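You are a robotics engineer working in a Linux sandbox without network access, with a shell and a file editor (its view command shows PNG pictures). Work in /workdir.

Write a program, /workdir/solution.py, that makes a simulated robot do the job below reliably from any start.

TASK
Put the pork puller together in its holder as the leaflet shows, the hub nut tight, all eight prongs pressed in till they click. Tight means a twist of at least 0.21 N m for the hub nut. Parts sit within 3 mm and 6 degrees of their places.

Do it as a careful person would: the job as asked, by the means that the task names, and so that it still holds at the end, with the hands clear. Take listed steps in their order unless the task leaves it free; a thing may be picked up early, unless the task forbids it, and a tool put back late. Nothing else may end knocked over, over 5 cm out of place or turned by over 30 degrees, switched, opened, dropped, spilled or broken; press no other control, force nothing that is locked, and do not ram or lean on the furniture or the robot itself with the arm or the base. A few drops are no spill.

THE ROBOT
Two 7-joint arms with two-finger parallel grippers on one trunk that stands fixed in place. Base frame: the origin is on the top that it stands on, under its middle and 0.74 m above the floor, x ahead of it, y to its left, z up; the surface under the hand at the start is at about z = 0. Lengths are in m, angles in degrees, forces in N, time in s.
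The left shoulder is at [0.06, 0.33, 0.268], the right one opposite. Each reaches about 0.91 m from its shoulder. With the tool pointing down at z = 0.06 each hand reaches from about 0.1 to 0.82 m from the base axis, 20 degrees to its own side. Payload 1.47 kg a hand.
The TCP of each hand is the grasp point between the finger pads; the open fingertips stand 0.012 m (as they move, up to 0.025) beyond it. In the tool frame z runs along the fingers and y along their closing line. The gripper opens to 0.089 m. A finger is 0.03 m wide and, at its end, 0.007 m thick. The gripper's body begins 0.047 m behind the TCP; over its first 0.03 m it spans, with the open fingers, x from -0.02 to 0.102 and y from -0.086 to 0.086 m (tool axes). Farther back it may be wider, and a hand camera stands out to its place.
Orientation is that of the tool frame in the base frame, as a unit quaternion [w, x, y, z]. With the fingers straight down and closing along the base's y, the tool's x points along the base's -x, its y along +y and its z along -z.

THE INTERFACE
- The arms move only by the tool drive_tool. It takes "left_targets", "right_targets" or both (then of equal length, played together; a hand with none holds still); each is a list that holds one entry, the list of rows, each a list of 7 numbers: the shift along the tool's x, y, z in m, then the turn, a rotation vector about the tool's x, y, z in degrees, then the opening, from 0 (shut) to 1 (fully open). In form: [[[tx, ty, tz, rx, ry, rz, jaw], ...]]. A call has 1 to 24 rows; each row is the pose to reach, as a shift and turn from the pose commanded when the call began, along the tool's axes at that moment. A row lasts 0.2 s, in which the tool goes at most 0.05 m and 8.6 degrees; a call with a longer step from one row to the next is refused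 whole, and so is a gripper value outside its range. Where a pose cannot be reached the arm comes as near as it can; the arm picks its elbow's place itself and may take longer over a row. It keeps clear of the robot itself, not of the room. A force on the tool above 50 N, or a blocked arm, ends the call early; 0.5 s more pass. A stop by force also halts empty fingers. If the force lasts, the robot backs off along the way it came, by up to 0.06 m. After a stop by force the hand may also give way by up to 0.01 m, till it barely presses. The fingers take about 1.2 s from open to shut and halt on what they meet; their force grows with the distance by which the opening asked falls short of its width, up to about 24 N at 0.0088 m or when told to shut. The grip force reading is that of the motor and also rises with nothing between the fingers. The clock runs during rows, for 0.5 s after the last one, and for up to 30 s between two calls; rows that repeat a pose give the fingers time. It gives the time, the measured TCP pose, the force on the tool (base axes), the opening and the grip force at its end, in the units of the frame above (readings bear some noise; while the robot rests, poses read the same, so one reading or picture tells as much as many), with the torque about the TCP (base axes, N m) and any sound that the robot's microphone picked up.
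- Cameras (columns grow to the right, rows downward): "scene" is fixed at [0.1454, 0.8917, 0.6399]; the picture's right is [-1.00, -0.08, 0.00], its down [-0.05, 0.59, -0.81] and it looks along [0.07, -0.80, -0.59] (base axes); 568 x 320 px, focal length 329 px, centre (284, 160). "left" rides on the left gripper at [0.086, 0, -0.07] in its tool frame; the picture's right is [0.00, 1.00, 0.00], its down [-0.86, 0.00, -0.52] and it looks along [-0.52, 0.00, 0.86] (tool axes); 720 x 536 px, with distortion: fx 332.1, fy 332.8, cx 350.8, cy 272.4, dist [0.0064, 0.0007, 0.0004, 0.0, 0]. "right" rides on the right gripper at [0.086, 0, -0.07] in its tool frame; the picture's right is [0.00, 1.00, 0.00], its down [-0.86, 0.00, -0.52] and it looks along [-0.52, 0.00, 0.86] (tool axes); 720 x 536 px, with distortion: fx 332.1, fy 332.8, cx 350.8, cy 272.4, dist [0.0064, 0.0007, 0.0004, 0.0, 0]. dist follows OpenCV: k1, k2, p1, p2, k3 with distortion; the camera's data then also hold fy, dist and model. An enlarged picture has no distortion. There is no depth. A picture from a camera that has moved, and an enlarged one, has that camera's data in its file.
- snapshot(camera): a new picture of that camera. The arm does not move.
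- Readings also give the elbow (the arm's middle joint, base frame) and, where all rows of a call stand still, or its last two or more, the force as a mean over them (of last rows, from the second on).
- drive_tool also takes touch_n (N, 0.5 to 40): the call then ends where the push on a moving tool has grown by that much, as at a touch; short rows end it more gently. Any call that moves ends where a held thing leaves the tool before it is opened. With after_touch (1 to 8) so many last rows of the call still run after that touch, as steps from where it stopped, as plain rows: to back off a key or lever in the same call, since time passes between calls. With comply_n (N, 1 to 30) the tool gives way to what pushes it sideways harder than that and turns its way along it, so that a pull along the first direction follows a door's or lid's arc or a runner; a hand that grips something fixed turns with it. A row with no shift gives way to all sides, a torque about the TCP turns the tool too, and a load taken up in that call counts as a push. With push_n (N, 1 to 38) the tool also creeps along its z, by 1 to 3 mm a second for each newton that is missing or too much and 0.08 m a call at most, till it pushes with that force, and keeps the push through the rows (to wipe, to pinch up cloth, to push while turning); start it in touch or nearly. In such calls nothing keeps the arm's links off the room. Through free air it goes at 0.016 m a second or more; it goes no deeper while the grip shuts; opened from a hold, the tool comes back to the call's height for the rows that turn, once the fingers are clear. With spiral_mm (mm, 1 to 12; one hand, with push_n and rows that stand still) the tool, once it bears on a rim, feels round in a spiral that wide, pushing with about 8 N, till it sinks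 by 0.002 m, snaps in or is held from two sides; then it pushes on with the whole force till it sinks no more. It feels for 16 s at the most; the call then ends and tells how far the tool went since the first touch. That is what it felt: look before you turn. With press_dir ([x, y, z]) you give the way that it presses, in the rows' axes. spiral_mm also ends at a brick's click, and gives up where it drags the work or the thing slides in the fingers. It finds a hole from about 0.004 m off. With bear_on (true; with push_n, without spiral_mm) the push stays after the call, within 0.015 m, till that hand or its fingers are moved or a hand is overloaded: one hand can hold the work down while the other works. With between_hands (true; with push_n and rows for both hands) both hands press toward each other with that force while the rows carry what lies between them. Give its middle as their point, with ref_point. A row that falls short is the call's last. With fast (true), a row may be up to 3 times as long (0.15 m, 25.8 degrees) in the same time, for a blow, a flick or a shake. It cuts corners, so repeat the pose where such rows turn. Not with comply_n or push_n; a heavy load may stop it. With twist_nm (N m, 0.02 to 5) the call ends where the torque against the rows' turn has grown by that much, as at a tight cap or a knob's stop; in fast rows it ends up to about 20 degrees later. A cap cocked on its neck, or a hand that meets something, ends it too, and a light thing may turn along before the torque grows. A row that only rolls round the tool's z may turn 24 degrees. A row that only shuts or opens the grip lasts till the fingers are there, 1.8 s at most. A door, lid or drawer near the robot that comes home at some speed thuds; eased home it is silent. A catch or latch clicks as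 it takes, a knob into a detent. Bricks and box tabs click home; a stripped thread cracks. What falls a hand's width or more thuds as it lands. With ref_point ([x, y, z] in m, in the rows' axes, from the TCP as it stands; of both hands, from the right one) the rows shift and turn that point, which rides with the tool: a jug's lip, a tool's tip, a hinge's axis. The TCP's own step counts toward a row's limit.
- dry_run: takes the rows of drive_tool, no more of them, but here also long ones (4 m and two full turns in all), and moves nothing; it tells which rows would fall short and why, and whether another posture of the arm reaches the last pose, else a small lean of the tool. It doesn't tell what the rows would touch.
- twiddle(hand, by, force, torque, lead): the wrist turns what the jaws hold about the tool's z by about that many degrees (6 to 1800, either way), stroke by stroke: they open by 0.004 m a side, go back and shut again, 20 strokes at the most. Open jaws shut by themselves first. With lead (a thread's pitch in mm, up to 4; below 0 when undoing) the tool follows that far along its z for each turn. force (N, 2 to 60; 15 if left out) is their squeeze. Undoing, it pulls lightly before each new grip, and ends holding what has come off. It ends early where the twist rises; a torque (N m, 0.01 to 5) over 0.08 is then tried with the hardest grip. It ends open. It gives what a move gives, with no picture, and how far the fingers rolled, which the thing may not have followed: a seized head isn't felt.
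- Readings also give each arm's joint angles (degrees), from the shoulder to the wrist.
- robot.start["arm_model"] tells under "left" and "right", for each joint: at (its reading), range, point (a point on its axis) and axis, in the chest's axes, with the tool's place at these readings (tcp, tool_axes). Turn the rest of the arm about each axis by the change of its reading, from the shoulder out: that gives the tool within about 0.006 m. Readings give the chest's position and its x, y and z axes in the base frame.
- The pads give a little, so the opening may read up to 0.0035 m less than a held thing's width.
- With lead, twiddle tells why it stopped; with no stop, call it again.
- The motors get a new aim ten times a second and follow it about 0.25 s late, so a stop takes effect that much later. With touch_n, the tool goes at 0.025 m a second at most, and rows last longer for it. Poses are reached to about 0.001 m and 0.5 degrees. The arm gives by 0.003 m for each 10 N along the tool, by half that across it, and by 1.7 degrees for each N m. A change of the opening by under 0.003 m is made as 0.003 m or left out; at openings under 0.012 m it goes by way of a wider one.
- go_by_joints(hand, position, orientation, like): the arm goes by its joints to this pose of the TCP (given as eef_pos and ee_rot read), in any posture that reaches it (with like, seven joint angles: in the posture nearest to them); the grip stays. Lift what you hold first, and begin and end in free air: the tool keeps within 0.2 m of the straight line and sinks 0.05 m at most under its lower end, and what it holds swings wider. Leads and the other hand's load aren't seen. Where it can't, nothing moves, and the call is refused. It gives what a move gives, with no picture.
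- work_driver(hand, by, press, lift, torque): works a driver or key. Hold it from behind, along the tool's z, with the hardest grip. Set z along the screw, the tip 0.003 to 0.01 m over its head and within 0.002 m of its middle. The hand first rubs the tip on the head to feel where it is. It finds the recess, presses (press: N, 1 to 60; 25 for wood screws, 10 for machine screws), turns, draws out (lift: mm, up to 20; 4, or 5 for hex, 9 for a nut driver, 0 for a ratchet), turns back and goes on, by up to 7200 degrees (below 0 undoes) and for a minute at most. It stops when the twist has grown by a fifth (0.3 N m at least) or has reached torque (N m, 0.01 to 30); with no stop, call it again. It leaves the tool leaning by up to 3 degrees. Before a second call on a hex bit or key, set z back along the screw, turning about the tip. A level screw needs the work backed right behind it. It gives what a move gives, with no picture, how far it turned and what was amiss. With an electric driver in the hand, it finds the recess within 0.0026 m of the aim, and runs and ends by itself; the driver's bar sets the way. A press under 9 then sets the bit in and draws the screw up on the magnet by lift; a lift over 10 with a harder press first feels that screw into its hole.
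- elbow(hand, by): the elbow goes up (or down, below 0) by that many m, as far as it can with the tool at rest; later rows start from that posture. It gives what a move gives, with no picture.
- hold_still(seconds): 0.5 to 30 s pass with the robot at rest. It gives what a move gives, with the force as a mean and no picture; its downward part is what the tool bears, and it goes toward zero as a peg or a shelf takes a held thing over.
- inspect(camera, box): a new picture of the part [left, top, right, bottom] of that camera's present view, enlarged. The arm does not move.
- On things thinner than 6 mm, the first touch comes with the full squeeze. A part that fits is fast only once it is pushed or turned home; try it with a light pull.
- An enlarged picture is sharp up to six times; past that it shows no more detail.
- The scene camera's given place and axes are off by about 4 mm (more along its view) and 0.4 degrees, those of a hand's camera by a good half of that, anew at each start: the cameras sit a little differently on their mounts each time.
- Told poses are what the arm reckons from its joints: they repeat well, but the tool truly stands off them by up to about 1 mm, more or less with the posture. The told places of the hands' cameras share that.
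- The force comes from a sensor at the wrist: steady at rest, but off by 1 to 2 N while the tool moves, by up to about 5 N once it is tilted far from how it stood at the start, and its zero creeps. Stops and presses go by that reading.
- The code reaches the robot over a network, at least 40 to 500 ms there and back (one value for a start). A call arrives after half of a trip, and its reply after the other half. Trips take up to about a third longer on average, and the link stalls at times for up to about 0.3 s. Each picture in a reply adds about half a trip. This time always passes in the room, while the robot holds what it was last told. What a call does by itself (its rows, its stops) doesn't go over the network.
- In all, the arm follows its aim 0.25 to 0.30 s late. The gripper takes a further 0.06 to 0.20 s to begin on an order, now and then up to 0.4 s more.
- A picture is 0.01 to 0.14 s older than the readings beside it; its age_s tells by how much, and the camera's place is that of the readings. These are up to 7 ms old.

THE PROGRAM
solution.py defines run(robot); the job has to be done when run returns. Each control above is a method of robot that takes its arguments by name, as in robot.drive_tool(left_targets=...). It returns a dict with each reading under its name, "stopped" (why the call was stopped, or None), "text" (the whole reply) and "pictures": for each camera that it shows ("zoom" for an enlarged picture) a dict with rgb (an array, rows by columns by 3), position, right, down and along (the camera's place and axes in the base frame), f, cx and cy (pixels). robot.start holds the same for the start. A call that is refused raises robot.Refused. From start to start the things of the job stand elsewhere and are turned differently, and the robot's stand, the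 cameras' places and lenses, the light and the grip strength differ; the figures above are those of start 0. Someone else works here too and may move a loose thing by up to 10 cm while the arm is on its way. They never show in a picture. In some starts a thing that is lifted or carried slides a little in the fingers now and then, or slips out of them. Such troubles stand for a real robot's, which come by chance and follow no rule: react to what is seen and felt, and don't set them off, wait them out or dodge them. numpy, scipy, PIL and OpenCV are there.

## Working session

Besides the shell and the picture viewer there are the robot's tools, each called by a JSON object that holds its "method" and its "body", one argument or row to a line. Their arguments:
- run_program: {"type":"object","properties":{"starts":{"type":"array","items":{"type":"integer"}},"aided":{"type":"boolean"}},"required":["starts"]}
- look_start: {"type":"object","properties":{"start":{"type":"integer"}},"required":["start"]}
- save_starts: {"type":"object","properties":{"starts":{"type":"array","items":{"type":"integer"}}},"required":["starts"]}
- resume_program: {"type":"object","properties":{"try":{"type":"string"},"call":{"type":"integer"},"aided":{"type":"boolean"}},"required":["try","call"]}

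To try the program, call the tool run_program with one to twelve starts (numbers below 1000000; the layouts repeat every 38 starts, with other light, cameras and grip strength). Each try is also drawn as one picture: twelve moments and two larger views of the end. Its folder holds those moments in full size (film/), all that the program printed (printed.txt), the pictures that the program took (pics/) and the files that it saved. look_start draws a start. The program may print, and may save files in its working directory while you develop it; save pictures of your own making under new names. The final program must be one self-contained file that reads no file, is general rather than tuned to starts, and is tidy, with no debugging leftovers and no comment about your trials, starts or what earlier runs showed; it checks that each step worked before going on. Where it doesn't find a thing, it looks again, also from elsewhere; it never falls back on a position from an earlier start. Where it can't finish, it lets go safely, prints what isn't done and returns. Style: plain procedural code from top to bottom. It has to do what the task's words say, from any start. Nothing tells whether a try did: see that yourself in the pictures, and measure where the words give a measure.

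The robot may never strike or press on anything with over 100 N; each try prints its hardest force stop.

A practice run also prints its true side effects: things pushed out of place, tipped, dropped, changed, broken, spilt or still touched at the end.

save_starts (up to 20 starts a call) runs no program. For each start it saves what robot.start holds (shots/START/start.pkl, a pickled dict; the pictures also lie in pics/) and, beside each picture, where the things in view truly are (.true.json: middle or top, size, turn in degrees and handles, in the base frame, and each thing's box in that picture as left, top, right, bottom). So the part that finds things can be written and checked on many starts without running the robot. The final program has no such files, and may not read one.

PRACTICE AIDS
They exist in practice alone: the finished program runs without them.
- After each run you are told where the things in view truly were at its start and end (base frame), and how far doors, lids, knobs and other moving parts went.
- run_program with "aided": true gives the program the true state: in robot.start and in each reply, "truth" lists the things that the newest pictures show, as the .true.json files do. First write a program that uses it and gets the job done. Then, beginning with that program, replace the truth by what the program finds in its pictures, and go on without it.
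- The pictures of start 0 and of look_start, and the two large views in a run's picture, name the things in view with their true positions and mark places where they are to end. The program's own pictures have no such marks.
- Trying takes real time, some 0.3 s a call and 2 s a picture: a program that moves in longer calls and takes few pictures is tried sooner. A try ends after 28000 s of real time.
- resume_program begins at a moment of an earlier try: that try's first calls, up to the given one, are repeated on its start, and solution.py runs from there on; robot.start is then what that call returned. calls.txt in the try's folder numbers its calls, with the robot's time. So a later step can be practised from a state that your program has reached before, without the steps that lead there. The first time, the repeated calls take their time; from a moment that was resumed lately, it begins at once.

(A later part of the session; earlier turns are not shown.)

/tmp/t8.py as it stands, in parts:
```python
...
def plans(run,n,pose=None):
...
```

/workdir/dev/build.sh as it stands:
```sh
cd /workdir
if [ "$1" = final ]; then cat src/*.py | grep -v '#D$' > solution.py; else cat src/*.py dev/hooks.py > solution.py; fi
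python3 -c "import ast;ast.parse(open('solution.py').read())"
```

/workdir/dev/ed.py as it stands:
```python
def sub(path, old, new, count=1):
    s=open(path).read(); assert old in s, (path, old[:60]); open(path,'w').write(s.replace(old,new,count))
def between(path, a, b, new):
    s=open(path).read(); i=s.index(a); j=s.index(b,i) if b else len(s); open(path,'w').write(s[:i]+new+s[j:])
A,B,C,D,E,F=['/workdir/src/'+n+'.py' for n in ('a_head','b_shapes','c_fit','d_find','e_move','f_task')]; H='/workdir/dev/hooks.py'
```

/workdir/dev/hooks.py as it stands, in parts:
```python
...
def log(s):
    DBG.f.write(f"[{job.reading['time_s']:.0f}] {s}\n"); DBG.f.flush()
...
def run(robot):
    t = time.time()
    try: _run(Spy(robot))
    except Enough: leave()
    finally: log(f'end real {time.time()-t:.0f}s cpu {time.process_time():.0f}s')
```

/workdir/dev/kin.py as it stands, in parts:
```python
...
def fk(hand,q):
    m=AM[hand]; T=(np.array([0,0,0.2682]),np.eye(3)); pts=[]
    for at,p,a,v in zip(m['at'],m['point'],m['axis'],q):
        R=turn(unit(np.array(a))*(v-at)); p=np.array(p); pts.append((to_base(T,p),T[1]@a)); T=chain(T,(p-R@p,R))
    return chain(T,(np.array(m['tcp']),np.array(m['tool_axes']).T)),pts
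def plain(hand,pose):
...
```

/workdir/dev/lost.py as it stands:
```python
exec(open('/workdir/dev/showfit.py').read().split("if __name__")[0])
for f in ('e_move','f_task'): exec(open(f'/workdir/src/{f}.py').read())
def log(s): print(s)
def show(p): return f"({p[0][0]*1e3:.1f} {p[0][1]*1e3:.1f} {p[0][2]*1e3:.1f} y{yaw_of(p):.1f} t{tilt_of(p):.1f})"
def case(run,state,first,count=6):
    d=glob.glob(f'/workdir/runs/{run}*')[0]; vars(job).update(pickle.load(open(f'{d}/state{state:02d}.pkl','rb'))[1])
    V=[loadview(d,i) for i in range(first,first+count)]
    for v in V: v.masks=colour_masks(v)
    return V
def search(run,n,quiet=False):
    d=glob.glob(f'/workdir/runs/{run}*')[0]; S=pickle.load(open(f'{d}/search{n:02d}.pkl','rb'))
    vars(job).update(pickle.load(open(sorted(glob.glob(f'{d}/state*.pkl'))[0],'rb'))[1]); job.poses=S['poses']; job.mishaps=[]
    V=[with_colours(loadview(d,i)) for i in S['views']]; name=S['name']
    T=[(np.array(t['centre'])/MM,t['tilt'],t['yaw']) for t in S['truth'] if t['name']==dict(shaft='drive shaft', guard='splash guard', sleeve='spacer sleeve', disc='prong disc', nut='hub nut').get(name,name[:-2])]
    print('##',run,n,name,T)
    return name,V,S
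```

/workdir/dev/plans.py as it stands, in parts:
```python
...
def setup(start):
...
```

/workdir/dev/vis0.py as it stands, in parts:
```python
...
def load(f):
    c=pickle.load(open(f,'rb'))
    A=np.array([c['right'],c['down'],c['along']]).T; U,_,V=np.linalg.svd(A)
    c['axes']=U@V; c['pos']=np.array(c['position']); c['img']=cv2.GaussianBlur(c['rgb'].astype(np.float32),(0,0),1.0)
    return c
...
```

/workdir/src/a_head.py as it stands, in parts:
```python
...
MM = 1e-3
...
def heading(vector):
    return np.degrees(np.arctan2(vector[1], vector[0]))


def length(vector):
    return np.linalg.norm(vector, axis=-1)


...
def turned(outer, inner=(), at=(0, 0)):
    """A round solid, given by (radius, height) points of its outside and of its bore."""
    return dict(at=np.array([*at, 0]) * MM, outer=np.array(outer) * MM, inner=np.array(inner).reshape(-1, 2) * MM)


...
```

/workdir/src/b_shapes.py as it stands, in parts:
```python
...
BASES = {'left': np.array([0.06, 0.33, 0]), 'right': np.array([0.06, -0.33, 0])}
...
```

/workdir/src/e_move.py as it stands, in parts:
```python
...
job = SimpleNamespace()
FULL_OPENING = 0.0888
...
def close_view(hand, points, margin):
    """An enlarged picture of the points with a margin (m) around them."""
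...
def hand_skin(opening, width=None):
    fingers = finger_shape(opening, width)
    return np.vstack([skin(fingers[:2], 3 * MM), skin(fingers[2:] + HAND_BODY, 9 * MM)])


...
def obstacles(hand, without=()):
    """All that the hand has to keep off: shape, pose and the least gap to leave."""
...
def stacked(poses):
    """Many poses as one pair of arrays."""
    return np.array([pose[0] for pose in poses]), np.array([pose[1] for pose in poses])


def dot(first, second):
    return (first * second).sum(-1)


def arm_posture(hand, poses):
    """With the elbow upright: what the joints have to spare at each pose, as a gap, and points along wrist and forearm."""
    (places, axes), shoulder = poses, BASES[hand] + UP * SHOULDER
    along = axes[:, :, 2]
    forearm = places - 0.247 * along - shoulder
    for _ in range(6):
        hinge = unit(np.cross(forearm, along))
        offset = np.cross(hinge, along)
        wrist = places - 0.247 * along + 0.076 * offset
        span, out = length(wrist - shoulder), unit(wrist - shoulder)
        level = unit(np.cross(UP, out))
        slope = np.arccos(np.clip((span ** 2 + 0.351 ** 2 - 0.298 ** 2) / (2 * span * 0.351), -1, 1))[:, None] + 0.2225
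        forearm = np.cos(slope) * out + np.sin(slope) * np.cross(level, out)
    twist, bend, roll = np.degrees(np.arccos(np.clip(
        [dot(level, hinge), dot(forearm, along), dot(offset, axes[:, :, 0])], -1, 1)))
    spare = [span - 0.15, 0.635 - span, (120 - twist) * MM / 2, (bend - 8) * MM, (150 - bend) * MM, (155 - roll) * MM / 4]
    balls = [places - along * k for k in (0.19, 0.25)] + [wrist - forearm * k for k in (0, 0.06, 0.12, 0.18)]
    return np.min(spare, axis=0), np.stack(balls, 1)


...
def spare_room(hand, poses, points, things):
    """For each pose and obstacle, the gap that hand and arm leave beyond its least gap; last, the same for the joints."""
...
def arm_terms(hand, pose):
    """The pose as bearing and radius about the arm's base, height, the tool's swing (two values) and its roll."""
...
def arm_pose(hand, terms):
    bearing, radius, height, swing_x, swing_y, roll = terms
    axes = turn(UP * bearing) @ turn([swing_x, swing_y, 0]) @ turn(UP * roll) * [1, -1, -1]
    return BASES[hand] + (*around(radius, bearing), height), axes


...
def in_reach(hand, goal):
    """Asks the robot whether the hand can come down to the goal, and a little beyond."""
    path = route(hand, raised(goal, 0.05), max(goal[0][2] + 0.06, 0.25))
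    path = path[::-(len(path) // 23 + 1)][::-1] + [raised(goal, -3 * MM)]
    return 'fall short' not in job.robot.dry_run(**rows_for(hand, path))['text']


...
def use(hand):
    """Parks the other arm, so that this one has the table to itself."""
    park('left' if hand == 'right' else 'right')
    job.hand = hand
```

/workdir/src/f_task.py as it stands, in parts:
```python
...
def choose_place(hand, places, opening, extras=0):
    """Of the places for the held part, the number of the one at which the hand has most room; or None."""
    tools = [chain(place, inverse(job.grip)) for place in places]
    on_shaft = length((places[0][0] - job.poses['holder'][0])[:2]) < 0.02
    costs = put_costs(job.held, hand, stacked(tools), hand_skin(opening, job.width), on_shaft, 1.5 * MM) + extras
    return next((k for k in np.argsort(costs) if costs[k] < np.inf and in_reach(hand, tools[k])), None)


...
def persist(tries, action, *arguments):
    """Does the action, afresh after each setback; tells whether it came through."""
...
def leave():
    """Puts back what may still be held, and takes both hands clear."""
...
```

```bash
cd /workdir; cat runs/035_start136/log.txt | cut -c1-200 | tail -42; echo; cat runs/035_start142/log.txt | cut -c1-200 | tail -25
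```

```text
[88]    fit#6 v12 holder (272.4 249.6 -1.1 y-0.2 t0.3) moved [-3.03 -2.91 -1.14] q0.62
[88] travel right to [0.26 0.2  0.11] top 0.110 slack 5.0
[90]       . r n4 (257.2 204.8 110.3 y-10.2 t180.0) err [-0.52  0.19  0.3 ] [-0.    0.    0.08] F[ 0.   0.3 -0.1] o88.8 J[ 45  29  28 101 -16  53  90] 
[90]    fit#7 v13 holder (271.9 250.0 -1.5 y-0.3 t0.2) moved [-3.57 -2.53 -1.53] q0.71
[90] travel right to [0.26 0.2  0.11] top 0.110 slack 5.0
[92]       . r n3 (257.8 205.0 109.8 y9.8 t180.0) err [ 0.08  0.39 -0.2 ] [-0.   -0.    0.05] F[-0.3 -0.1 -0.1] o88.8 J[ 42  30  31 101 -18  53  72] 
[93]    fit#8 v14 holder (271.5 250.1 -2.0 y-0.3 t0.2) moved [-3.96 -2.43 -1.98] q0.78
[93] travel right to [0.26 0.2  0.22] top 0.220 slack -18.2
[99]       . r n24 (258.2 204.5 217.7 y138.1 t179.9) err [ 0.48 -0.13 -1.04] [  0.01   0.12 -29.15] F[ 0.   0.2 -0.2] o88.8 J[ 37  24  38  92 -15  68 -58] 
[100] travel right to [0.26 0.2  0.22] top 0.220 slack 1.8
[101]       . r n7 (258.2 204.6 217.3 y138.1 t179.9) err [ 0.48 -0.01 -2.7 ] [ -0.01   0.12 -51.65] F[-0.2  0.2 -0.2] o88.8 J[ 52  20  20  93  -7  67 -63] 
[102] travel right to [0.26 0.2  0.22] top 0.220 slack 1.8
[103]       . r n7 (258.1 204.6 217.2 y138.1 t179.9) err [ 0.38 -0.01 -2.8 ] [ -0.01   0.12 -51.65] F[-0.3  0.1 -0.2] o88.8 J[ 52  20  20  93  -7  67 -63] 
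[104] SETBACK the right hand did not get where it was sent
[106]       . r n2 (257.9 204.3 277.8 y138.1 t179.7) err [-0.2 -0.3  0.6] [ 0.15  0.07 -0.  ] F[-0.2  0.2 -0.3] o88.8 J[ 52  19  20  85  -6  76 -63] 
[107]       . l n1 (357.0 626.8 379.8 y45.2 t180.0) err [ 0.2 -0.2 -0.2] [ 0.    0.   -0.11] F[ 0.   0.1 -0.2] o88.8 J[-44 -10   0 103   0  87   0] 
[109]       . r n3 (258.1 204.6 380.0 y138.1 t179.7) err [0.1  0.15 0.  ] [ 0.07  0.03 -0.  ] F[-0.3  0.1  0. ] o88.8 J[ 55  23  21  62  -8  95 -63] 
[113] travel right to [0.26 0.2  0.22] top 0.366 slack -3.3
[119]       . r n24 (448.1 41.4 254.0 y-49.1 t179.8) err [ 1.37 -0.04  0.04] [-0.12 -0.04 -0.05] F[-0.2  0.1 -0.5] o88.8 J[  7  15  41  97 -11  71 100] 
[122]       . r n7 (258.5 203.5 220.7 y-50.6 t179.7) err [ 0.78 -1.11  0.7 ] [ 0.01 -0.26 -0.27] F[-0.1  0.2  0. ] o88.8 J[ 32  25  46  92 -19  70 132] 
[123]    fit#9 v15 holder (272.2 251.3 -2.9 y-0.3 t0.1) moved [-3.27 -1.24 -2.89] q0.75
[123] travel right to [0.26 0.2  0.11] top 0.184 slack 5.0
[124]       . r n3 (257.1 204.7 110.4 y-40.2 t179.9) err [-0.62  0.09  0.4 ] [-0.11  0.04  0.06] F[-0.1  0.1  0.2] o88.8 J[ 41  30  33 101 -20  54 123] 
[126]    fit#10 v16 holder (271.9 249.9 -1.1 y-0.2 t0.3) moved [-3.57 -2.65 -1.05] q0.64
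[126] travel right to [0.26 0.2  0.11] top 0.110 slack 5.0
[127]       . r n4 (257.9 204.5 109.7 y-10.2 t179.9) err [ 0.18 -0.11 -0.3 ] [ 0.11 -0.01  0.08] F[-0.5  0.3 -0.2] o88.8 J[ 44  29  28 101 -17  53  91] 
[127]    fit#11 v17 holder (272.0 249.9 -2.0 y-0.3 t0.2) moved [-3.43 -2.6  -2.05] q0.70
[127] travel right to [0.26 0.2  0.11] top 0.110 slack 5.0
[129]       . r n3 (257.8 204.7 110.1 y9.8 t179.7) err [0.08 0.09 0.1 ] [ 0.24 -0.09  0.05] F[-0.3  0.  -0.2] o88.8 J[ 42  30  32 101 -19  53  72] 
[130]    fit#12 v18 holder (271.5 250.2 -1.8 y-0.3 t0.3) moved [-3.9  -2.34 -1.79] q0.78
[130] travel right to [0.26 0.2  0.22] top 0.220 slack -18.1
[136]       . r n24 (258.0 204.4 217.3 y137.7 t179.9) err [ 0.28 -0.22 -1.46] [  0.1   -0.   -29.51] F[-0.2  0.2  0. ] o88.8 J[ 34  25  43  92 -18  69 -56] 
[137] travel right to [0.26 0.2  0.22] top 0.220 slack 1.8
[138]       . r n7 (256.7 205.3 217.2 y137.7 t179.9) err [-1.02  0.69 -2.8 ] [  0.12   0.01 -52.01] F[-0.3  0.1  0. ] o88.8 J[ 41  23  35  92 -14  68 -58] 
[140] travel right to [0.26 0.2  0.22] top 0.220 slack 1.8
[140]       . r n7 (257.0 204.8 217.1 y137.7 t180.0) err [-0.72  0.19 -2.9 ] [  0.     0.   -52.05] F[-0.1  0.3 -0.1] o88.8 J[ 65  19   5  93  -2  67 -66] 
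[141] SETBACK the right hand did not get where it was sent
[144]       . r n2 (257.1 204.5 276.8 y137.7 t179.9) err [ 0.1 -0.3 -0.3] [ 0.11 -0.04  0.  ] F[-0.5 -0.1 -0.1] o88.8 J[ 64  18   6  85  -2  76 -66] 
[144] travel right to [ 0.36 -0.63  0.37] top 0.370 slack -4.6
[151]       . r n24 (514.9 -422.2 360.9 y8.1 t179.9) err [1.01 1.63 0.5 ] [0.12 0.02 0.11] F[-0.2  0.2 -0.1] o88.8 J[ 17  -2 -28  97  -1  84 -18] 
[153]       . r n9 (357.1 -626.2 369.7 y-45.0 t180.0) err [ 0.12  0.78 -0.3 ] [ 0.    0.   -0.03] F[-0.5  0.  -0.5] o88.8 J[  0 -14 -38 105  -8  86   8] 
[156] end real 186s cpu 19s

[54] travel right to [ 0.22 -0.2   0.16] top 0.160 slack 5.0
[58]       . r n7 (217.6 -199.4 159.8 y-20.3 t179.7) err [ 0.36 -0.06 -0.2 ] [ 0.21 -0.15 -0.01] F[ 0.2 -0.1  0.2] o88.8 J[ 43 -57  -3 170  -3  66  62] 
[58]    fit#3 v9 holder (220.2 -199.9 0.8 y0.2 t0.2) moved [ 2.91 -0.53  0.84] q0.79
[58] travel right to [ 0.22 -0.2   0.16] top 0.440 slack -6.0
[65]       . r n24 (229.3 -189.4 440.0 y97.8 t179.9) err [0.06 0.03 0.1 ] [ 0.04  0.11 -0.19] F[0.1 0.  0.1] o88.8 J[ 85 -49 -19 116 -15 110 -31] 
[69]       . r n15 (218.4 -199.8 160.0 y149.8 t179.8) err [ 1.16 -0.46 -0.  ] [ 0.08 -0.14  0.12] F[ 0.  -0.1 -0.1] o88.8 J[ 91 -78 -45 166 -44  88 -67] 
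[71]    fit#4 v10 holder (220.4 -199.3 0.6 y0.2 t0.3) moved [3.18 0.08 0.65] q0.79
[71] travel right to [ 0.22 -0.2   0.22] top 0.220 slack 5.0
[74]       . r n2 (216.9 -198.8 219.5 y159.6 t179.7) err [-0.34  0.54 -0.5 ] [-0.25 -0.07 -0.12] F[ 0.3  0.  -0.1] o88.8 J[  55  -59  -12  160  -10   78 -107] 
[74]    fit#5 v11 holder (220.1 -199.2 0.8 y0.1 t0.3) moved [2.9  0.12 0.82] q0.77
[74] calibrate right [ 0.06 -0.92  0.58] [-0.13 -0.05 -0.02] (220.3 -199.5 0.0 y0.1 t0.0) rms 0.43
[74] travel right to [ 0.36 -0.63  0.37] top 0.380 slack -1.8
[81]       . r n24 (399.3 -452.6 379.7 y15.7 t179.7) err [ 0.04  0.01 -0.05] [0.24 0.12 0.1 ] F[ 0.1 -0.6  0.1] o88.8 J[ 10 -24 -23 113  -9  89 -26] 
[83]       . r n9 (356.7 -627.6 370.2 y-45.0 t179.8) err [-0.28 -0.62  0.2 ] [ 0.06 -0.15 -0.03] F[ 0.   0.1 -0.1] o88.8 J[ -6 -13 -33 105  -7  86   6] 
[86] SETBACK the left camera did not get a good look at the holder
[88]       . l n1 (357.6 627.7 369.7 y44.9 t179.7) err [ 0.   0.1 -0.3] [0. 0. 0.] F[ 0.3 -0.3  0.2] o88.8 J[-36 -10  -7 104  -1  85   1] 
[89]       . l n1 (357.5 627.7 380.6 y44.9 t179.7) err [-0.1   0.05  0.6 ] [0. 0. 0.] F[0.5 0.1 0.5] o88.8 J[-36 -10  -7 102  -1  87   1] 
[90]       . r n1 (356.6 -627.0 380.4 y-44.9 t179.7) err [-0.2 -0.5  0.4] [0. 0. 0.] F[-0.4  0.   0. ] o88.8 J[-42 -10  -2 103   0  87   0] 
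[92] SETBACK the left camera did not get a good look at the holder
[93]       . l n1 (357.1 627.1 369.8 y44.9 t179.7) err [ 0.  -0.1 -0.2] [0. 0. 0.] F[ 0.2 -0.1  0.6] o88.8 J[-43 -10  -1 104   0  85   0] 
[94]       . l n1 (357.1 626.9 380.5 y44.9 t179.7) err [ 0.   -0.25  0.5 ] [0. 0. 0.] F[0.  0.2 0.2] o88.8 J[-43 -10  -1 102   0  87   0] 
[95]       . r n1 (356.6 -627.2 379.3 y-44.9 t179.7) err [-0.2 -0.1 -0.7] [0. 0. 0.] F[-0.4  0.1 -0.1] o88.8 J[-42 -10  -2 103   0  87   0] 
[97] SETBACK the left camera did not get a good look at the holder
[98]       . l n1 (357.3 627.1 370.3 y44.9 t179.7) err [0. 0. 0.] [0. 0. 0.] F[0.4 0.2 0.5] o88.8 J[-43 -10  -1 104   0  85   0] 
[98] end real 138s cpu 18s
```

```bash
cd /workdir; sed -n '/^def calibrate/,/def solved/p' /tmp/src_033/f_task.py; python3 - <<'EOF'
import json
H=json.load(open('/workdir/dev/holders.json'))
print([(k,round(v[0],2),round(v[1],2),round(v[3])) if len(v)>3 else v for k,v in H.items()])
EOF
```

```text
def calibrate(hand):
    """Finds how the camera truly sits on the hand, from views of the holder with the wrist turned."""
    use(hand)
    holder, things, points = job.poses['holder'], obstacles(hand), hand_skin(FULL_OPENING)
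    bearing, radius = arm_terms(hand, holder)[:2]
    views, marks, pixels = [], [], []
    for share, height in ((0, 0.22), (0.1, 0.11), (0.5, 0.11), (0.9, 0.11), (1, 0.22)):
        poses = [arm_pose(hand, [bearing, min(radius, 0.57), z, 0, 0, roll])
                 for z in (height, height + 0.05) for roll in range(-120, 121, 10)]
        poses = [pose for pose in poses if spare_room(hand, pose, points, things).min() > 0.008]
        poses = [pose for pose in poses if pose[0][2] == poses[0][0][2]]
        poses = [poses[k] for k in np.argsort(abs(np.linspace(0, 1, len(poses)) - share))]
        pose = next((pose for pose in poses if in_reach(hand, pose)), None)
        if pose is None:
            continue
        travel(hand, pose)
        view = close_view(hand, holder[0], 0.085)
        seen, merit = fit([view], SHAPES['holder'], holder, [10, 10, 4, 0.5, 0.5, 3], [12, 12, 0, 0, 0, 2],
                          others=bodies(['holder']))
        if merit > 0.4:
            views.append(view)
            marks.append(to_local(seen, visible_edges(view, SHAPES['holder'], seen)[0]))
            pixels.append(project(view, to_base(seen, marks[-1])))
    if len(views) < 3:
        raise Setback(f'the {hand} camera did not get a good look at the holder')

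    def solved(values):
[[0.283, 0.039], [0.27, 0.147], [0.265, -0.255], [0.272, 0.158], [0.275, -0.248], [0.289, 0.056], [0.266, -0.053], [0.21, -0.004], [0.27, -0.15], [0.222, -0.052], [0.273, -0.042], [0.227, -0.099], [0.27, -0.144], [0.2, -0.08], [0.268, 0.249], [0.213, 0.21], [0.276, 0.246], [0.249, 0.205], [0.266, 0.242], [0.222, 0.193], [0.276, -0.088], [0.273, 0.259], [0.268, 0.25], [0.28, -0.053], [0.263, -0.045], [0.268, 0.144], [0.269, -0.04], [0.264, 0.145], [0.219, -0.208], [0.267, 0.148], [0.266, -0.041], [0.272, 0.255], [0.273, 0.153], [0.274, -0.055], [0.247, -0.2], [0.271, 0.038], [0.272, -0.244], [0.244, 0.133]]
```

```bash
cd /workdir; cat > /tmp/e.py <<'EOF'
exec(open('dev/ed.py').read())
sub(F,"on_shaft = length((places[0][0] - job.poses['holder'][0])[:2]) < 0.02","on_shaft = bool(length((places[0][0] - job.poses['holder'][0])[:2]) < 0.02)")
between(F,'def calibrate(hand):','        view = close_view(hand, holder[0], 0.085)','''def wrist_sweep(hand, height):
    """Poses over the holder, or nearly so, through which the wrist can roll as far as may be."""
    bearing, radius = arm_terms(hand, job.poses['holder'])[:2]
    sweeps = []
    for aside, above in product((0, 0.03, 0.06, 0.09), (0, 0.05)):
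        reach = min(radius, 0.57) + aside * np.sign(0.38 - radius)
        poses = [arm_pose(hand, [bearing, reach, height + above, 0, 0, roll]) for roll in range(-120, 121, 10)]
        roomy = spare_room(hand, stacked(poses), hand_skin(FULL_OPENING), obstacles(hand)).min(1) > 6 * MM
        stretches = np.split(np.flatnonzero(roomy), np.flatnonzero(np.diff(np.flatnonzero(roomy)) > 1) + 1)
        sweeps += [(len(numbers) - 60 * (aside + above), [poses[k] for k in numbers]) for numbers in stretches if len(numbers)]
    return max(sweeps, key=lambda sweep: sweep[0], default=(0, []))[1]


def calibrate(hand):
    """Finds how the camera truly sits on the hand, from views of the holder with the wrist turned."""
    use(hand)
    holder, low, high = job.poses['holder'], wrist_sweep(hand, 0.11), wrist_sweep(hand, 0.22)
    views, marks, pixels = [], [], []
    for share, poses in ((0, high), (0.05, low), (0.5, low), (0.95, low), (1, high)):
        order = np.argsort(abs(np.linspace(0, 1, len(poses)) - share))
        pose = next((poses[k] for k in order if in_reach(hand, poses[k])), None)
        if pose is None or not persist(1, travel, hand, pose):
            continue
''')
EOF
python3 /tmp/e.py
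cat > /tmp/h.py <<'EOF'
import sys
exec(open('/workdir/dev/plans.py').read().split("if __name__=='__main__':\n    for s")[0])
for s in range(38):
    setup(s); out=f'{s:2d} {job.poses["holder"][0][:2]}'
    for hand in BASES:
        r0=arm_terms(hand,job.poses['holder'])[1]
        for h in (0.11,0.22):
            P=wrist_sweep(hand,h)
            if not P: out+=' | none'; continue
            a,b=arm_terms(hand,P[0]),arm_terms(hand,P[-1])
            out+=f' | {hand[0]} dr{(a[1]-r0)*1e3:.0f} z{a[2]:.2f} {a[5]:.0f}..{b[5]:.0f}'
    print(out,flush=True)
EOF
time python3 /tmp/h.py 2>&1 | grep -v missing
```

```text
 0 [0.28 0.04] | l dr0 z0.11 -120..-50 | l dr0 z0.22 -120..-50 | r dr0 z0.11 -120..-50 | r dr0 z0.22 -120..-50
 1 [0.27 0.15] | l dr0 z0.11 -120..-50 | l dr0 z0.22 -120..-50 | r dr0 z0.11 -120..-50 | r dr0 z0.22 -120..-50
 2 [ 0.27 -0.26] | l dr-50 z0.11 50..120 | l dr-50 z0.22 50..120 | r dr0 z0.11 -120..-50 | r dr0 z0.22 -120..-50
 3 [0.27 0.16] | l dr0 z0.11 -120..-50 | l dr0 z0.22 -120..-50 | r dr0 z0.11 -120..-50 | r dr0 z0.22 -120..-50
 4 [ 0.28 -0.25] | l dr-47 z0.11 50..120 | l dr-47 z0.22 50..120 | r dr0 z0.11 -120..-50 | r dr0 z0.22 -120..-50
 5 [0.29 0.06] | l dr0 z0.11 -120..-50 | l dr0 z0.22 -120..-50 | r dr0 z0.11 -120..-50 | r dr0 z0.22 -120..-50
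 6 [ 0.27 -0.05] | l dr0 z0.11 -120..-50 | l dr0 z0.22 -120..-50 | r dr0 z0.11 -120..-50 | r dr0 z0.22 -120..-50
 7 [ 0.21 -0.  ] | l dr-0 z0.11 -120..-50 | l dr-0 z0.22 -120..-50 | r dr0 z0.11 -120..-50 | r dr0 z0.22 -120..-50
 8 [ 0.27 -0.15] | l dr0 z0.11 -120..-50 | l dr0 z0.22 -120..-50 | r dr0 z0.11 -120..-50 | r dr0 z0.22 -120..-50
 9 [ 0.22 -0.05] | l dr0 z0.11 -120..-50 | l dr0 z0.22 -120..-50 | r dr0 z0.11 -120..-50 | r dr0 z0.22 -120..-50
10 [ 0.27 -0.04] | l dr0 z0.11 -120..-50 | l dr0 z0.22 -120..-50 | r dr0 z0.11 -120..-50 | r dr0 z0.22 -120..-50
11 [ 0.23 -0.1 ] | l dr0 z0.11 -120..-50 | l dr0 z0.22 -120..-50 | r dr0 z0.11 -120..-50 | r dr0 z0.22 -120..-50
12 [ 0.27 -0.14] | l dr0 z0.11 -120..-50 | l dr0 z0.22 -120..-50 | r dr0 z0.11 -120..-50 | r dr0 z0.22 -120..-50
13 [ 0.2  -0.08] | l dr0 z0.11 -120..-50 | l dr0 z0.22 -120..-50 | r dr0 z0.11 -120..-50 | r dr0 z0.22 -120..-50
14 [0.27 0.25] | l dr0 z0.11 -120..-50 | l dr0 z0.22 -120..-50 | r dr-45 z0.11 -120..-50 | r dr-45 z0.22 -120..-50
15 [0.21 0.21] | l dr30 z0.11 -120..-50 | l dr0 z0.22 -120..-50 | r dr-60 z0.11 -120..-80 | r dr-90 z0.22 -120..-60
16 [0.28 0.25] | l dr0 z0.11 -120..-50 | l dr0 z0.22 -120..-50 | r dr-45 z0.11 -120..-50 | r dr-45 z0.22 -120..-50
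17 [0.25 0.2 ] | l dr0 z0.11 -120..-50 | l dr0 z0.22 -120..-50 | r dr0 z0.11 -120..-50 | r dr0 z0.22 -120..-50
18 [0.27 0.24] | l dr0 z0.11 -120..-50 | l dr0 z0.22 -120..-50 | r dr-38 z0.11 -120..-50 | r dr-38 z0.22 -120..-50
19 [0.22 0.19] | l dr0 z0.11 -120..-50 | l dr0 z0.22 -120..-50 | r dr0 z0.11 -120..-80 | r dr0 z0.22 -120..-80
20 [ 0.28 -0.09] | l dr0 z0.11 -120..-50 | l dr0 z0.22 -120..-50 | r dr0 z0.11 -120..-50 | r dr0 z0.22 -120..-50
21 [0.27 0.26] | l dr0 z0.11 -120..-50 | l dr0 z0.22 -120..-50 | r dr-56 z0.11 -120..-50 | r dr-56 z0.22 -120..-50
22 [0.27 0.25] | l dr0 z0.11 -120..-50 | l dr0 z0.22 -120..-50 | r dr-46 z0.11 -120..-50 | r dr-46 z0.22 -120..-50
23 [ 0.28 -0.05] | l dr0 z0.11 -120..-50 | l dr0 z0.22 -120..-50 | r dr0 z0.11 -120..-50 | r dr0 z0.22 -120..-50
24 [ 0.26 -0.04] | l dr0 z0.11 -120..-50 | l dr0 z0.22 -120..-50 | r dr0 z0.11 -120..-50 | r dr0 z0.22 -120..-50
25 [0.27 0.14] | l dr0 z0.11 -120..-50 | l dr0 z0.22 -120..-50 | r dr0 z0.11 -120..-50 | r dr0 z0.22 -120..-50
26 [ 0.27 -0.04] | l dr0 z0.11 -120..-50 | l dr0 z0.22 -120..-50 | r dr0 z0.11 -120..-50 | r dr0 z0.22 -120..-50
27 [0.26 0.14] | l dr0 z0.11 -120..-50 | l dr0 z0.22 -120..-50 | r dr0 z0.11 -120..-50 | r dr0 z0.22 -120..-50
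28 [ 0.22 -0.21] | l dr-30 z0.11 80..120 | l dr-30 z0.22 80..120 | r dr30 z0.11 -120..-50 | r dr0 z0.22 -120..-50
29 [0.27 0.15] | l dr0 z0.11 -120..-50 | l dr0 z0.22 -120..-50 | r dr0 z0.11 -120..-50 | r dr0 z0.22 -120..-50
30 [ 0.27 -0.04] | l dr0 z0.11 -120..-50 | l dr0 z0.22 -120..-50 | r dr0 z0.11 -120..-50 | r dr0 z0.22 -120..-50
31 [0.27 0.26] | l dr0 z0.11 -120..-50 | l dr0 z0.22 -120..-50 | r dr-52 z0.16 -120..-50 | r dr-52 z0.22 -120..-50
32 [0.27 0.15] | l dr0 z0.11 -120..-50 | l dr0 z0.22 -120..-50 | r dr0 z0.11 -120..-50 | r dr0 z0.22 -120..-50
33 [ 0.27 -0.06] | l dr0 z0.11 -120..-50 | l dr0 z0.22 -120..-50 | r dr0 z0.11 -120..-50 | r dr0 z0.22 -120..-50
34 [ 0.25 -0.2 ] | l dr0 z0.11 50..120 | l dr0 z0.22 50..120 | r dr0 z0.11 -120..-50 | r dr0 z0.22 -120..-50
35 [0.27 0.04] | l dr0 z0.11 -120..-50 | l dr0 z0.22 -120..-50 | r dr0 z0.11 -120..-50 | r dr0 z0.22 -120..-50
36 [ 0.27 -0.24] | l dr-42 z0.11 50..120 | l dr-42 z0.22 50..120 | r dr0 z0.11 -120..-50 | r dr0 z0.22 -120..-50
37 [0.24 0.13] | l dr0 z0.11 -120..-50 | l dr0 z0.22 -120..-50 | r dr0 z0.11 -120..-50 | r dr0 z0.22 -120..-50
real	0m14.351s
user	0m14.387s
sys	0m0.103s
```

```bash
cd /workdir; cat > /tmp/h.py <<'EOF'
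import sys
exec(open('/workdir/dev/plans.py').read().split("if __name__=='__main__':\n    for s")[0])
setup(0); hand='left'
bearing, radius = arm_terms(hand, job.poses['holder'])[:2]
poses = [arm_pose(hand, [bearing, radius, 0.22, 0, 0, roll]) for roll in range(-120, 121, 20)]
R=spare_room(hand, stacked(poses), hand_skin(FULL_OPENING), obstacles(hand))
print((R.min(1)*1e3).round(1), R.argmin(1), R.shape)
print(open('/workdir/dev/kin.py').read())
EOF
python3 /tmp/h.py
```

```text
[23.7 18.7 13.8  8.7  3.8 -1.2 -6.2 -1.2  3.8  8.7 13.7 18.7 23.8] [21 21 21 21 21 21 21 21 21 21 21 21 21] (13, 22)
exec(open('/workdir/dev/lost.py').read())
AM=pickle.load(open('/workdir/shots/0/start.pkl','rb'))['arm_model']
def fk(hand,q):
    m=AM[hand]; T=(np.array([0,0,0.2682]),np.eye(3)); pts=[]
    for at,p,a,v in zip(m['at'],m['point'],m['axis'],q):
        R=turn(unit(np.array(a))*(v-at)); p=np.array(p); pts.append((to_base(T,p),T[1]@a)); T=chain(T,(p-R@p,R))
    return chain(T,(np.array(m['tcp']),np.array(m['tool_axes']).T)),pts
def plain(hand,pose):
    shoulder, along = BASES[hand] + UP * SHOULDER, pose[1][:, 2]
    f=unit(pose[0]-0.247*along-shoulder)
    for _ in range(8):
        u=unit(f-along*(f@along))
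        wrist=pose[0]-0.247*along-0.076*u
        span=length(wrist-shoulder); out=(wrist-shoulder)/span
        level=unit(np.cross(UP,out))
        slope=np.degrees(np.arccos(np.clip((span**2+0.351**2-0.298**2)/(2*span*0.351),-1,1)))
        f=turn((slope+12.75)*level)@out
    bend=np.degrees(np.arccos(np.clip((0.351**2+0.298**2-span**2)/(2*0.351*0.298),-1,1)))
    j6=np.degrees(np.arccos(f@along)); ax=unit(np.cross(f,along))
    j5=np.degrees(np.arctan2(np.cross(level,ax)@f,level@ax))
    j7=heading((-u)@pose[1])
    return span,bend,j5,j6,j7,wrist,f
```

```bash
cd /workdir; cat > /tmp/h.py <<'EOF'
exec(open('/workdir/dev/kin.py').read())
for hand in BASES:
  for q in ([-45,-11,0,105,0,85,0],[-45,-11,0,105,0,85,60],[10,20,0,100,30,60,-100],[10,20,0,100,-50,100,140]):
    P,_=fk(hand,q); r=plain(hand,P)
    print(hand,q,np.round(r[:5],2),'terms',arm_terms(hand,P).round(2),'spare',arm_posture(hand,stacked([P]))[0]*1e3)
EOF
python3 /tmp/h.py; grep -h "plan \|truth gripped" runs/035_start*/log.txt | cut -c1-150 | head -30;  grep -h -B1 "truth gripped" runs/035_start*/log.txt | grep -o "J\[.*\]"; grep -h -B4 "truth gripped" runs/035_start*/log.txt | grep -o "J\[.*\]" | head -20
```

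```text
left [-45, -11, 0, 105, 0, 85, 0] [   0.49   97.94    0.     85.02 -180.  ] terms [45.    0.42  0.37  0.   -0.99 -0.  ] spare [-6.25]
left [-45, -11, 0, 105, 0, 85, 60] [   0.49   97.96    0.     85.02 -120.  ] terms [45.    0.42  0.37  0.   -0.99 60.  ] spare [8.75]
left [10, 20, 0, 100, 30, 60, -100] [  0.51 102.89 -29.99  60.01  79.98] terms [-18.71   0.58   0.2  -24.86  -7.29 -76.02] spare [18.75]
left [10, 20, 0, 100, -50, 100, 140] [  0.51 102.93  49.99 100.01 -40.  ] terms [ 14.52   0.47   0.26  62.03   7.87 105.62] spare [28.75]
right [-45, -11, 0, 105, 0, 85, 0] [   0.49   97.98    0.     85.02 -179.99] terms [-44.99   0.42   0.37   0.    -1.     0.  ] spare [-6.25]
right [-45, -11, 0, 105, 0, 85, 60] [  0.49  97.98   0.    85.02 120.01] terms [-45.     0.42   0.37   0.    -1.   -59.99] spare [8.75]
right [10, 20, 0, 100, 30, 60, -100] [  0.51 102.93  30.    60.02 -79.99] terms [18.72  0.58  0.2  24.86 -7.3  76.02] spare [18.75]
right [10, 20, 0, 100, -50, 100, 140] [  0.51 102.94 -49.99 100.    40.  ] terms [ -14.52    0.47    0.26  -62.02    7.87 -105.62] spare [28.75]
[122] plan shaft seat cost 1.4 right w12 o36 lean -0 at 96 tilt 0 no 0 of 365
[142]    truth gripped shaft: mine-true [ 0.71 -0.56  0.  ] yaw -104.3/-105.0 tilt 0.0/0
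[114] plan sleeve aside cost 4.9 right w24 o44 lean -0 at 14 tilt 0 no 0 of 196
[134]    truth gripped sleeve: mine-true [ 0.06 -1.96 -0.19] yaw 0.0/169.0 tilt 0.0/0
[106] plan shaft seat cost 1.2 right w12 o36 lean -0 at 96 tilt 0 no 6 of 363
[126]    truth gripped shaft: mine-true [-0.68 -0.55  0.  ] yaw -79.7/-80.0 tilt 0.0/0
[126] plan shaft seat cost 0.9 right w12 o36 lean -0 at 96 tilt 0 no 6 of 252
[150]    truth gripped shaft: mine-true [ 0.62 -0.48 -0.  ] yaw -94.4/-94.0 tilt 0.0/0
[113] plan shaft seat cost 0.6 right w12 o36 lean -0 at 96 tilt 0 no 4 of 196
[134]    truth gripped shaft: mine-true [ 0.31 -0.26  0.  ] yaw -115.8/-115.0 tilt 0.0/0
[109] plan nut aside cost 11.7 left w28 o48 lean -0 at 4 tilt 0 no 4 of 296
[128]    truth gripped nut: mine-true [-0.41  2.36  0.08] yaw -0.0/58.0 tilt 0.0/0
[110] plan shaft seat cost 0.9 left w12 o36 lean -0 at 96 tilt 0 no 0 of 304
[128]    truth gripped shaft: mine-true [ 0.12  0.66 -0.  ] yaw -68.1/-68.0 tilt 0.0/0
[106] plan shaft seat cost 0.6 left w12 o36 lean -0 at 96 tilt 0 no 1 of 320
[124]    truth gripped shaft: mine-true [ 1.86  1.31 -0.  ] yaw -108.5/-109.0 tilt 0.0/0
[101] plan sleeve aside cost 25.4 left w24 o44 lean -45 at 25 tilt 45 no 2 of 30
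[117]    truth gripped sleeve: mine-true [-1.11 -0.87  0.38] yaw -0.0/90.0 tilt 0.0/0
[109] plan shaft seat cost 6.8 right w12 o36 lean -12 at 99 tilt 12 no 4 of 157
[130]    truth gripped shaft: mine-true [-0.24  0.25  0.  ] yaw -71.4/-71.0 tilt 0.0/0
J[ 34 -22   4 155   2  47 141]
J[   8   -4   -2  159    0   24 -173]
J[-12 -47  13 169  11  57 152]
J[ 56 -20  17 152   8  46 118]
J[-25  -2  66 159  -1  66 175]
J[ 34 -22   4 155   2  46 141]
J[ 34 -22   4 155   2  47 141]
J[   8   -4   -2  159    0   24 -173]
J[   8   -4   -2  159    0   24 -173]
J[   8   -4   -2  159    0   24 -173]
J[ 36 -29   4 148   2  61 134]
J[ 36 -22   5 155   3  47 134]
J[ 27 -53   6 161   5  72 153]
J[ 27 -48   8 170   6  57 154]
J[-12 -47  14 170  11  57 152]
J[-12 -47  13 169  11  57 152]
J[-14 -14  33 154  12  39 158]
J[-13 -14  32 153  12  39 157]
J[-18   0  35 156  -1  22 169]
J[ 56 -20  17 153   8  46 118]
J[ 56 -20  17 152   8  46 118]
J[ 44 -38  11 153   8  64 137]
J[ 45 -31  13 161   8  49 138]
J[-18  -3  58 160  -1  66 175]
J[-18  -3  58 160  -1  65 175]
```

```bash
cd /workdir; cat > /tmp/e.py <<'EOF'
exec(open('dev/ed.py').read())
sub(E,"dot(offset, axes[:, :, 0])]","-dot(offset, axes[:, :, 0])]")
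sub('dev/kin.py',"j7=heading((-u)@pose[1])","j7=heading(u@pose[1])")
EOF
python3 /tmp/e.py
cat > /tmp/h.py <<'EOF'
import sys
exec(open('/workdir/dev/plans.py').read().split("if __name__=='__main__':\n    for s")[0])
for s in range(38):
    setup(s); out=f'{s:2d} {job.poses["holder"][0][:2]}'
    for hand in BASES:
        r0=arm_terms(hand,job.poses['holder'])[1]
        for h in (0.11,0.22):
            P=wrist_sweep(hand,h)
            if not P: out+=' | none'; continue
            a,b=arm_terms(hand,P[0]),arm_terms(hand,P[-1])
            out+=f' | {hand[0]} dr{(a[1]-r0)*1e3:.0f} z{a[2]:.2f} {a[5]:.0f}..{b[5]:.0f}'
    if out.count('-120..120')<4: print(out,flush=True)
EOF
(python3 /tmp/h.py 2>&1 | grep -v missing) & (python3 dev/plans.py 2>&1 | grep -v missing | cut -c1-170 > /tmp/plans.txt); wait; cat /tmp/plans.txt
```

```text
14 [0.27 0.25] | l dr0 z0.11 -120..120 | l dr0 z0.22 -120..120 | r dr-105 z0.16 -120..30 | r dr-135 z0.22 -120..120
15 [0.21 0.21] | l dr30 z0.11 -120..120 | l dr0 z0.22 -120..120 | r dr-60 z0.11 -120..-80 | r dr-90 z0.22 -120..-60
21 [0.27 0.26] | l dr0 z0.11 -120..120 | l dr0 z0.22 -120..120 | r dr-56 z0.11 -120..-50 | r dr-146 z0.22 -120..120
28 [ 0.22 -0.21] | l dr-90 z0.11 -20..120 | l dr-90 z0.22 -20..120 | r dr30 z0.11 -120..120 | r dr0 z0.22 -120..120
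 0 |st R1|gd L7|se L5|dc L12 l20|nt L11|s1 R20|s2 R27 l10|s3 R35 l10|s4 R32 l20|l1 R12|l2 R12|l3 R12|l4 R16 l10 10s
 1 |st L1|gd L9 l10|se L4|dc L6|nt L11|s1 L22|s2 L26|s3 R36 l12|s4 R34 l20|l1 L11|l2 L11|l3 L13|l4 R16 l10 9s
 2 |st R4 l10|gd R8|se R4|dc L13 l10|nt R10|s1 R28 l10|s2 R24|s3 R22|s4 R18|l1 R12|l2 R11|l3 R11|l4 R12 8s
 3 |st L1|gd L9 l10|se L5| ? |nt L13 l10|s1 L21|s2 L23|s3 R24|s4 L19|l1 L12|l2 L12|l3 R12|l4 R13 12s
 4 |st R4 l10|gd R7|se R4|dc R6|nt R10|s1 R36 l20|s2 R28 l10|s3 R22|s4 R18|l1 R15 l10|l2 R11|l3 R11|l4 R12 8s
 5 |st R4 l10|gd L7|se R7|dc R7| nut NONE [ 0.33 -0.01]|s1 R37 l20|s2 R29 l10|s3 R23|s4 R19|l1 R16 l10|l2 R12|l3 R11|l4 R12 10s
 6 |st R1|gd R9|se R4|dc L7|nt L11|s1 R21|s2 R23|s3 R23|s4 R19|l1 R12|l2 R12|l3 R11|l4 R12 12s
 7 |st R1|gd L13 l20|se L5|dc L6|nt R11|s1 R21|s2 R23|s3 R23|s4 R18|l1 R11|l2 R12|l3 R12|l4 R12 12s
 8 |st R4 l10|gd R6|se R5|dc L9 l10|nt R11|s1 R34 l10|s2 R27 l10|s3 R22|s4 R18|l1 R15 l10|l2 R12|l3 R11|l4 R12 9s
 9 |st R1|gd R6|se L11 l10|dc L12 l20|nt R11|s1 R20|s2 R23|s3 R23|s4 R19|l1 R11|l2 R12|l3 R11|l4 R12 10s
10 |st R1|gd R7|se R5|dc L12 l20|nt L11|s1 R30 l30|s2 R43 l20|s3 R48 l20|s4 R31 l30|l1 R15 l10|l2 R17 l10|l3 R18 l10|l4 R16 l10 9s
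11 | ? |gd R6|se R5|dc L9 l10|nt R11| ? | ? | ? | ? | ? | ? | ? | ?  1s
12 |st R1|gd R6| ? |dc L12 l20|nt R10|s1 R31 l10|s2 R34 l10|s3 R31 l10|s4 R21 l10|l1 R12|l2 R13|l3 R11|l4 R12 7s
13 | ? |gd R6|se L5|dc L12 l20|nt R10| ? | ? | ? | ? | ? | ? | ? | ?  1s
14 |st L1|gd L9 l10|se L4|dc L6|nt L10|s1 L20|s2 L24|s3 L24|s4 L18|l1 L11|l2 L11|l3 L12|l4 L12 9s
15 |st L2|gd L8 l10|se L6|dc L9 l10|nt L11|s1 L20|s2 L24|s3 L25|s4 L19|l1 L11|l2 L11|l3 L12|l4 R13 8s
16 |st L1|gd L8 l10|se L11 l10|dc L6|nt L24 l20|s1 L20|s2 L23|s3 L23|s4 R31 l10|l1 L11|l2 L11|l3 L13|l4 R17 l10 8s
17 | ? |gd L21 l30|se L4|dc L6|nt L10| ? | ? | ? | ? | ? | ? | ? | ?  1s
18 |st L1|gd L9 l10|se L4|dc L6|nt L10|s1 L20|s2 L23|s3 L24|s4 L18|l1 L11|l2 L11|l3 L12|l4 L13 9s
19 |st L1|gd L8 l10|se L4|dc L8 l10|nt L11|s1 L20|s2 L23|s3 L24|s4 R26 l20|l1 L12|l2 L11|l3 L13|l4 L14 9s
20 |st R1|gd R6|se R5|dc L7|nt R14 l10|s1 R20|s2 R23|s3 R23|s4 R19|l1 R12|l2 R12|l3 R11|l4 R12 9s
21 |st L1|gd L7|se L13 l30|dc L6|nt L10|s1 L20|s2 L26|s3 L27|s4 L19|l1 L11|l2 L11|l3 L11|l4 L12 8s
22 |st L1|gd L8 l10|se L4|dc L6|nt L19 l20|s1 L20|s2 L24|s3 L24|s4 L19|l1 L11|l2 L11|l3 L12|l4 L13 9s
23 | ? |gd R7|se R4|dc L13 l20|nt L12| ? | ? | ? | ? | ? | ? | ? | ?  1s
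24 |st R1|gd R7|se L5|dc L9 l10|nt L11|s1 R21|s2 R23|s3 R24|s4 R21|l1 R11|l2 R12|l3 R11|l4 R12 9s
25 |st L1|gd L7|se L7| ? |nt L10|s1 L21|s2 L24|s3 R35 l12|s4 R35 l30|l1 L12|l2 L12|l3 L14|l4 R16 l10 9s
26 |st R1|gd R7|se L6|dc L12 l20|nt L15 l10|s1 L23|s2 R23|s3 R23|s4 R19|l1 R11|l2 R12|l3 R11|l4 R12 9s
27 |st L1|gd L10 l10|se L5|dc L8 l10|nt L10|s1 R20|s2 L26|s3 R34 l20|s4 R32 l40|l1 L12|l2 L13|l3 R16 l10|l4 R21 l20 9s
28 |st R1|gd R9 l10|se R5|dc R8|nt R16 l10|s1 R20|s2 R24|s3 R23|s4 R18|l1 R11|l2 R12|l3 R11|l4 R12 8s
29 |st L2|gd L6|se L22 l30| ? |nt L11|s1 R21|s2 L24|s3 R24|s4 R19|l1 L12|l2 L12|l3 R12|l4 R13 10s
30 |st R1|gd R6|se L5|dc L7|nt R11|s1 R20|s2 R25|s3 R29 l10|s4 R22 l10|l1 R11|l2 R12|l3 R11|l4 R12 10s
31 |st L1|gd L7|se L4|dc L6|nt L10|s1 L20|s2 L23|s3 L23|s4 L18|l1 L11|l2 L11|l3 L11|l4 L12 8s
32 |st L1|gd L10 l10|se L4|dc L6|nt L10|s1 L21|s2 L23|s3 L28|s4 R33 l40|l1 L11|l2 L12|l3 R16 l10|l4 R20 l10 10s
33 |st R4 l10|gd R7|se L5|dc L7|nt L16 l20|s1 R37 l20|s2 R43 l20|s3 R31 l10|s4 R21 l10|l1 R18 l10|l2 R16 l10|l3 R11|l4 R12 9s
34 |st R3|gd R7|se R5|dc L12 l10|nt R10|s1 R27 l10|s2 R27 l10|s3 R22|s4 R18|l1 R11|l2 R12|l3 R11|l4 R12 8s
35 |st R2|gd R7|se L5|dc L8 l10|nt L13|s1 R21|s2 R24|s3 R23|s4 R19|l1 R12|l2 R12|l3 R12|l4 R12 11s
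36 |st R4 l10|gd R7|se R4|dc R6|nt R10|s1 R30 l10|s2 R24|s3 R23|s4 R18|l1 R15 l10|l2 R11|l3 R11|l4 R12 7s
37 |st R2|gd L6|se L5|dc L6| ? |s1 R21|s2 R27|s3 R23|s4 R19|l1 R12|l2 R13|l3 R12|l4 R13 9s
```

```bash
cd /workdir; cat /tmp/p1.py; cp /tmp/p1.py /tmp/p2.py dev/; python3 /tmp/p1.py 03[23] 2>&1 | cut -c1-200
```

```text
exec(open('/workdir/dev/lost.py').read())
import re
h=open('/workdir/dev/hooks.py').read(); exec(h[h.index('def plan_text'):h.index('def log_plan')])
def cases(prefix):
    for d in sorted(glob.glob(f'/workdir/runs/{prefix}*')):
        L=open(d+'/log.txt').read().split('\n'); found=None
        for l in L:
            m=re.search(r'truth found (.*): mine-true \[(.*?)\]',l)
            if m and np.linalg.norm(np.array(m.group(2).split(),float))<6: found=m.group(1); bad=False
            elif m: found=None
            if found and 'SETBACK no way' in l: bad=True
            if found and 'truth gripped' in l: found=None
            m=re.search(r'=== (.*) state(\d+)',l)
            if m and found==m.group(1) and bad:
                yield d.split('/')[-1],found,pickle.load(open(f'{d}/state{int(m.group(2)):02d}.pkl','rb'))[1]; found=None
if __name__=='__main__':
  for run,name,st in cases(sys.argv[1]):
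    vars(job).update(st); job.mishaps=[]; t=time.time(); out=''
    for seat in (seat_of(name),None):
        P=grip_plans(name,seat); out+=f' | {len(P)} '+(plan_text(name,P[0]) if P else '')
    print(run[9:],name[0]+name[-1],(ends_of(name,job.poses[name]).mean(0)/MM).astype(int),out,f'{time.time()-t:.0f}s',flush=True)
108 s4 [191   7  40]  | 84 cost 32.5 left w12 o32 lean 20 at 37 tilt 11 | 118 cost 25.6 left w12 o32 lean 20 at 37 tilt 11 3s
36 st [ 256 -320   16]  | 0  | 38 cost 33.4 right w12 o36 lean 120 at 106 tilt 33 2s
38 s2 [265 -61   5]  | 0  | 6 cost 66.2 right w12 o19 lean 120 at 15 tilt 30 6s
39 s1 [ 85 -92  12]  | 0  | 28 cost 58.5 left w12 o32 lean -120 at 15 tilt 6 5s
39 s4 [235  -5   4]  | 0  | 267 cost 26.8 left w12 o32 lean 88 at 28 tilt 2 7s
39 l3 [175  60   5]  | 0  | 3 cost 68.1 left w12 o19 lean 135 at 41 tilt 45 7s
40 s4 [ 308 -488    5]  | 0  | 8 cost 62.5 right w56 o76 lean -90 at 28 tilt 0 3s
42 s1 [ 164 -514   20]  | 0  | 0  3s
42 l2 [ 466 -314    5]  | 14 cost 56.6 right w12 o32 lean 60 at 38 tilt 30 | 825 cost 30.7 right w12 o32 lean 92 at 39 tilt 2 4s
42 l4 [ 225 -332    5]  | 0  | 0  5s
45 s1 [ 267 -224   21]  | 0  | 28 cost 55.0 right w12 o19 lean 106 at -5 tilt 1 5s
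45 s2 [ 291 -170   18]  | 0  | 12 cost 61.5 right w56 o76 lean -90 at 28 tilt 1 5s
45 s3 [ 131 -130    5]  | 0  | 0  4s
45 s4 [260 -11 142]  | 0  | 3 cost 51.2 left w12 o32 lean 120 at 15 tilt 34 5s
45 l1 [296 -46  13]  | 0  | 238 cost 31.0 right w12 o32 lean 120 at 44 tilt 45 11s
48 s2 [273 -87 142]  | 0  | 0  4s
48 s3 [ 302 -306    5]  | 0  | 12 cost 58.4 right w56 o76 lean -90 at 28 tilt 0 3s
48 l1 [ 423 -134    5]  | 8 cost 63.6 left w12 o19 lean -72 at 39 tilt 18 | 176 cost 40.9 right w12 o19 lean -88 at 63 tilt 2 5s
48 l4 [ 297 -156    5]  | 0  | 137 cost 36.2 right w12 o32 lean 92 at -3 tilt 2 8s
50 s2 [ 401 -258    5]  | 3 cost 75.2 left w12 o19 lean -84 at 42 tilt 6 | 294 cost 30.3 left w12 o32 lean -88 at 28 tilt 2 4s
55 s4 [ 224 -154   42]  | 27 cost 46.1 left w12 o19 lean 20 at 37 tilt 20 | 73 cost 30.4 right w12 o19 lean -0 at 20 tilt 0 3s
55 l3 [234   3   5]  | 0  | 8 cost 62.7 left w12 o19 lean 120 at 72 tilt 30 7s
59 l2 [184  -3  19]  | 0  | 56 cost 30.4 left w12 o32 lean 135 at 62 tilt 46 6s
```

```bash
cd /workdir; cat > /tmp/e.py <<'EOF'
exec(open('dev/ed.py').read())
sub(H,"    except Enough: leave()\n","    except Enough: leave()\n    except Exception as e:\n        import traceback; log('CRASH ' + traceback.format_exc()); print('CRASH', repr(e))\n")
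EOF
python3 /tmp/e.py; sh dev/build.sh
```

```text
(no output)
```

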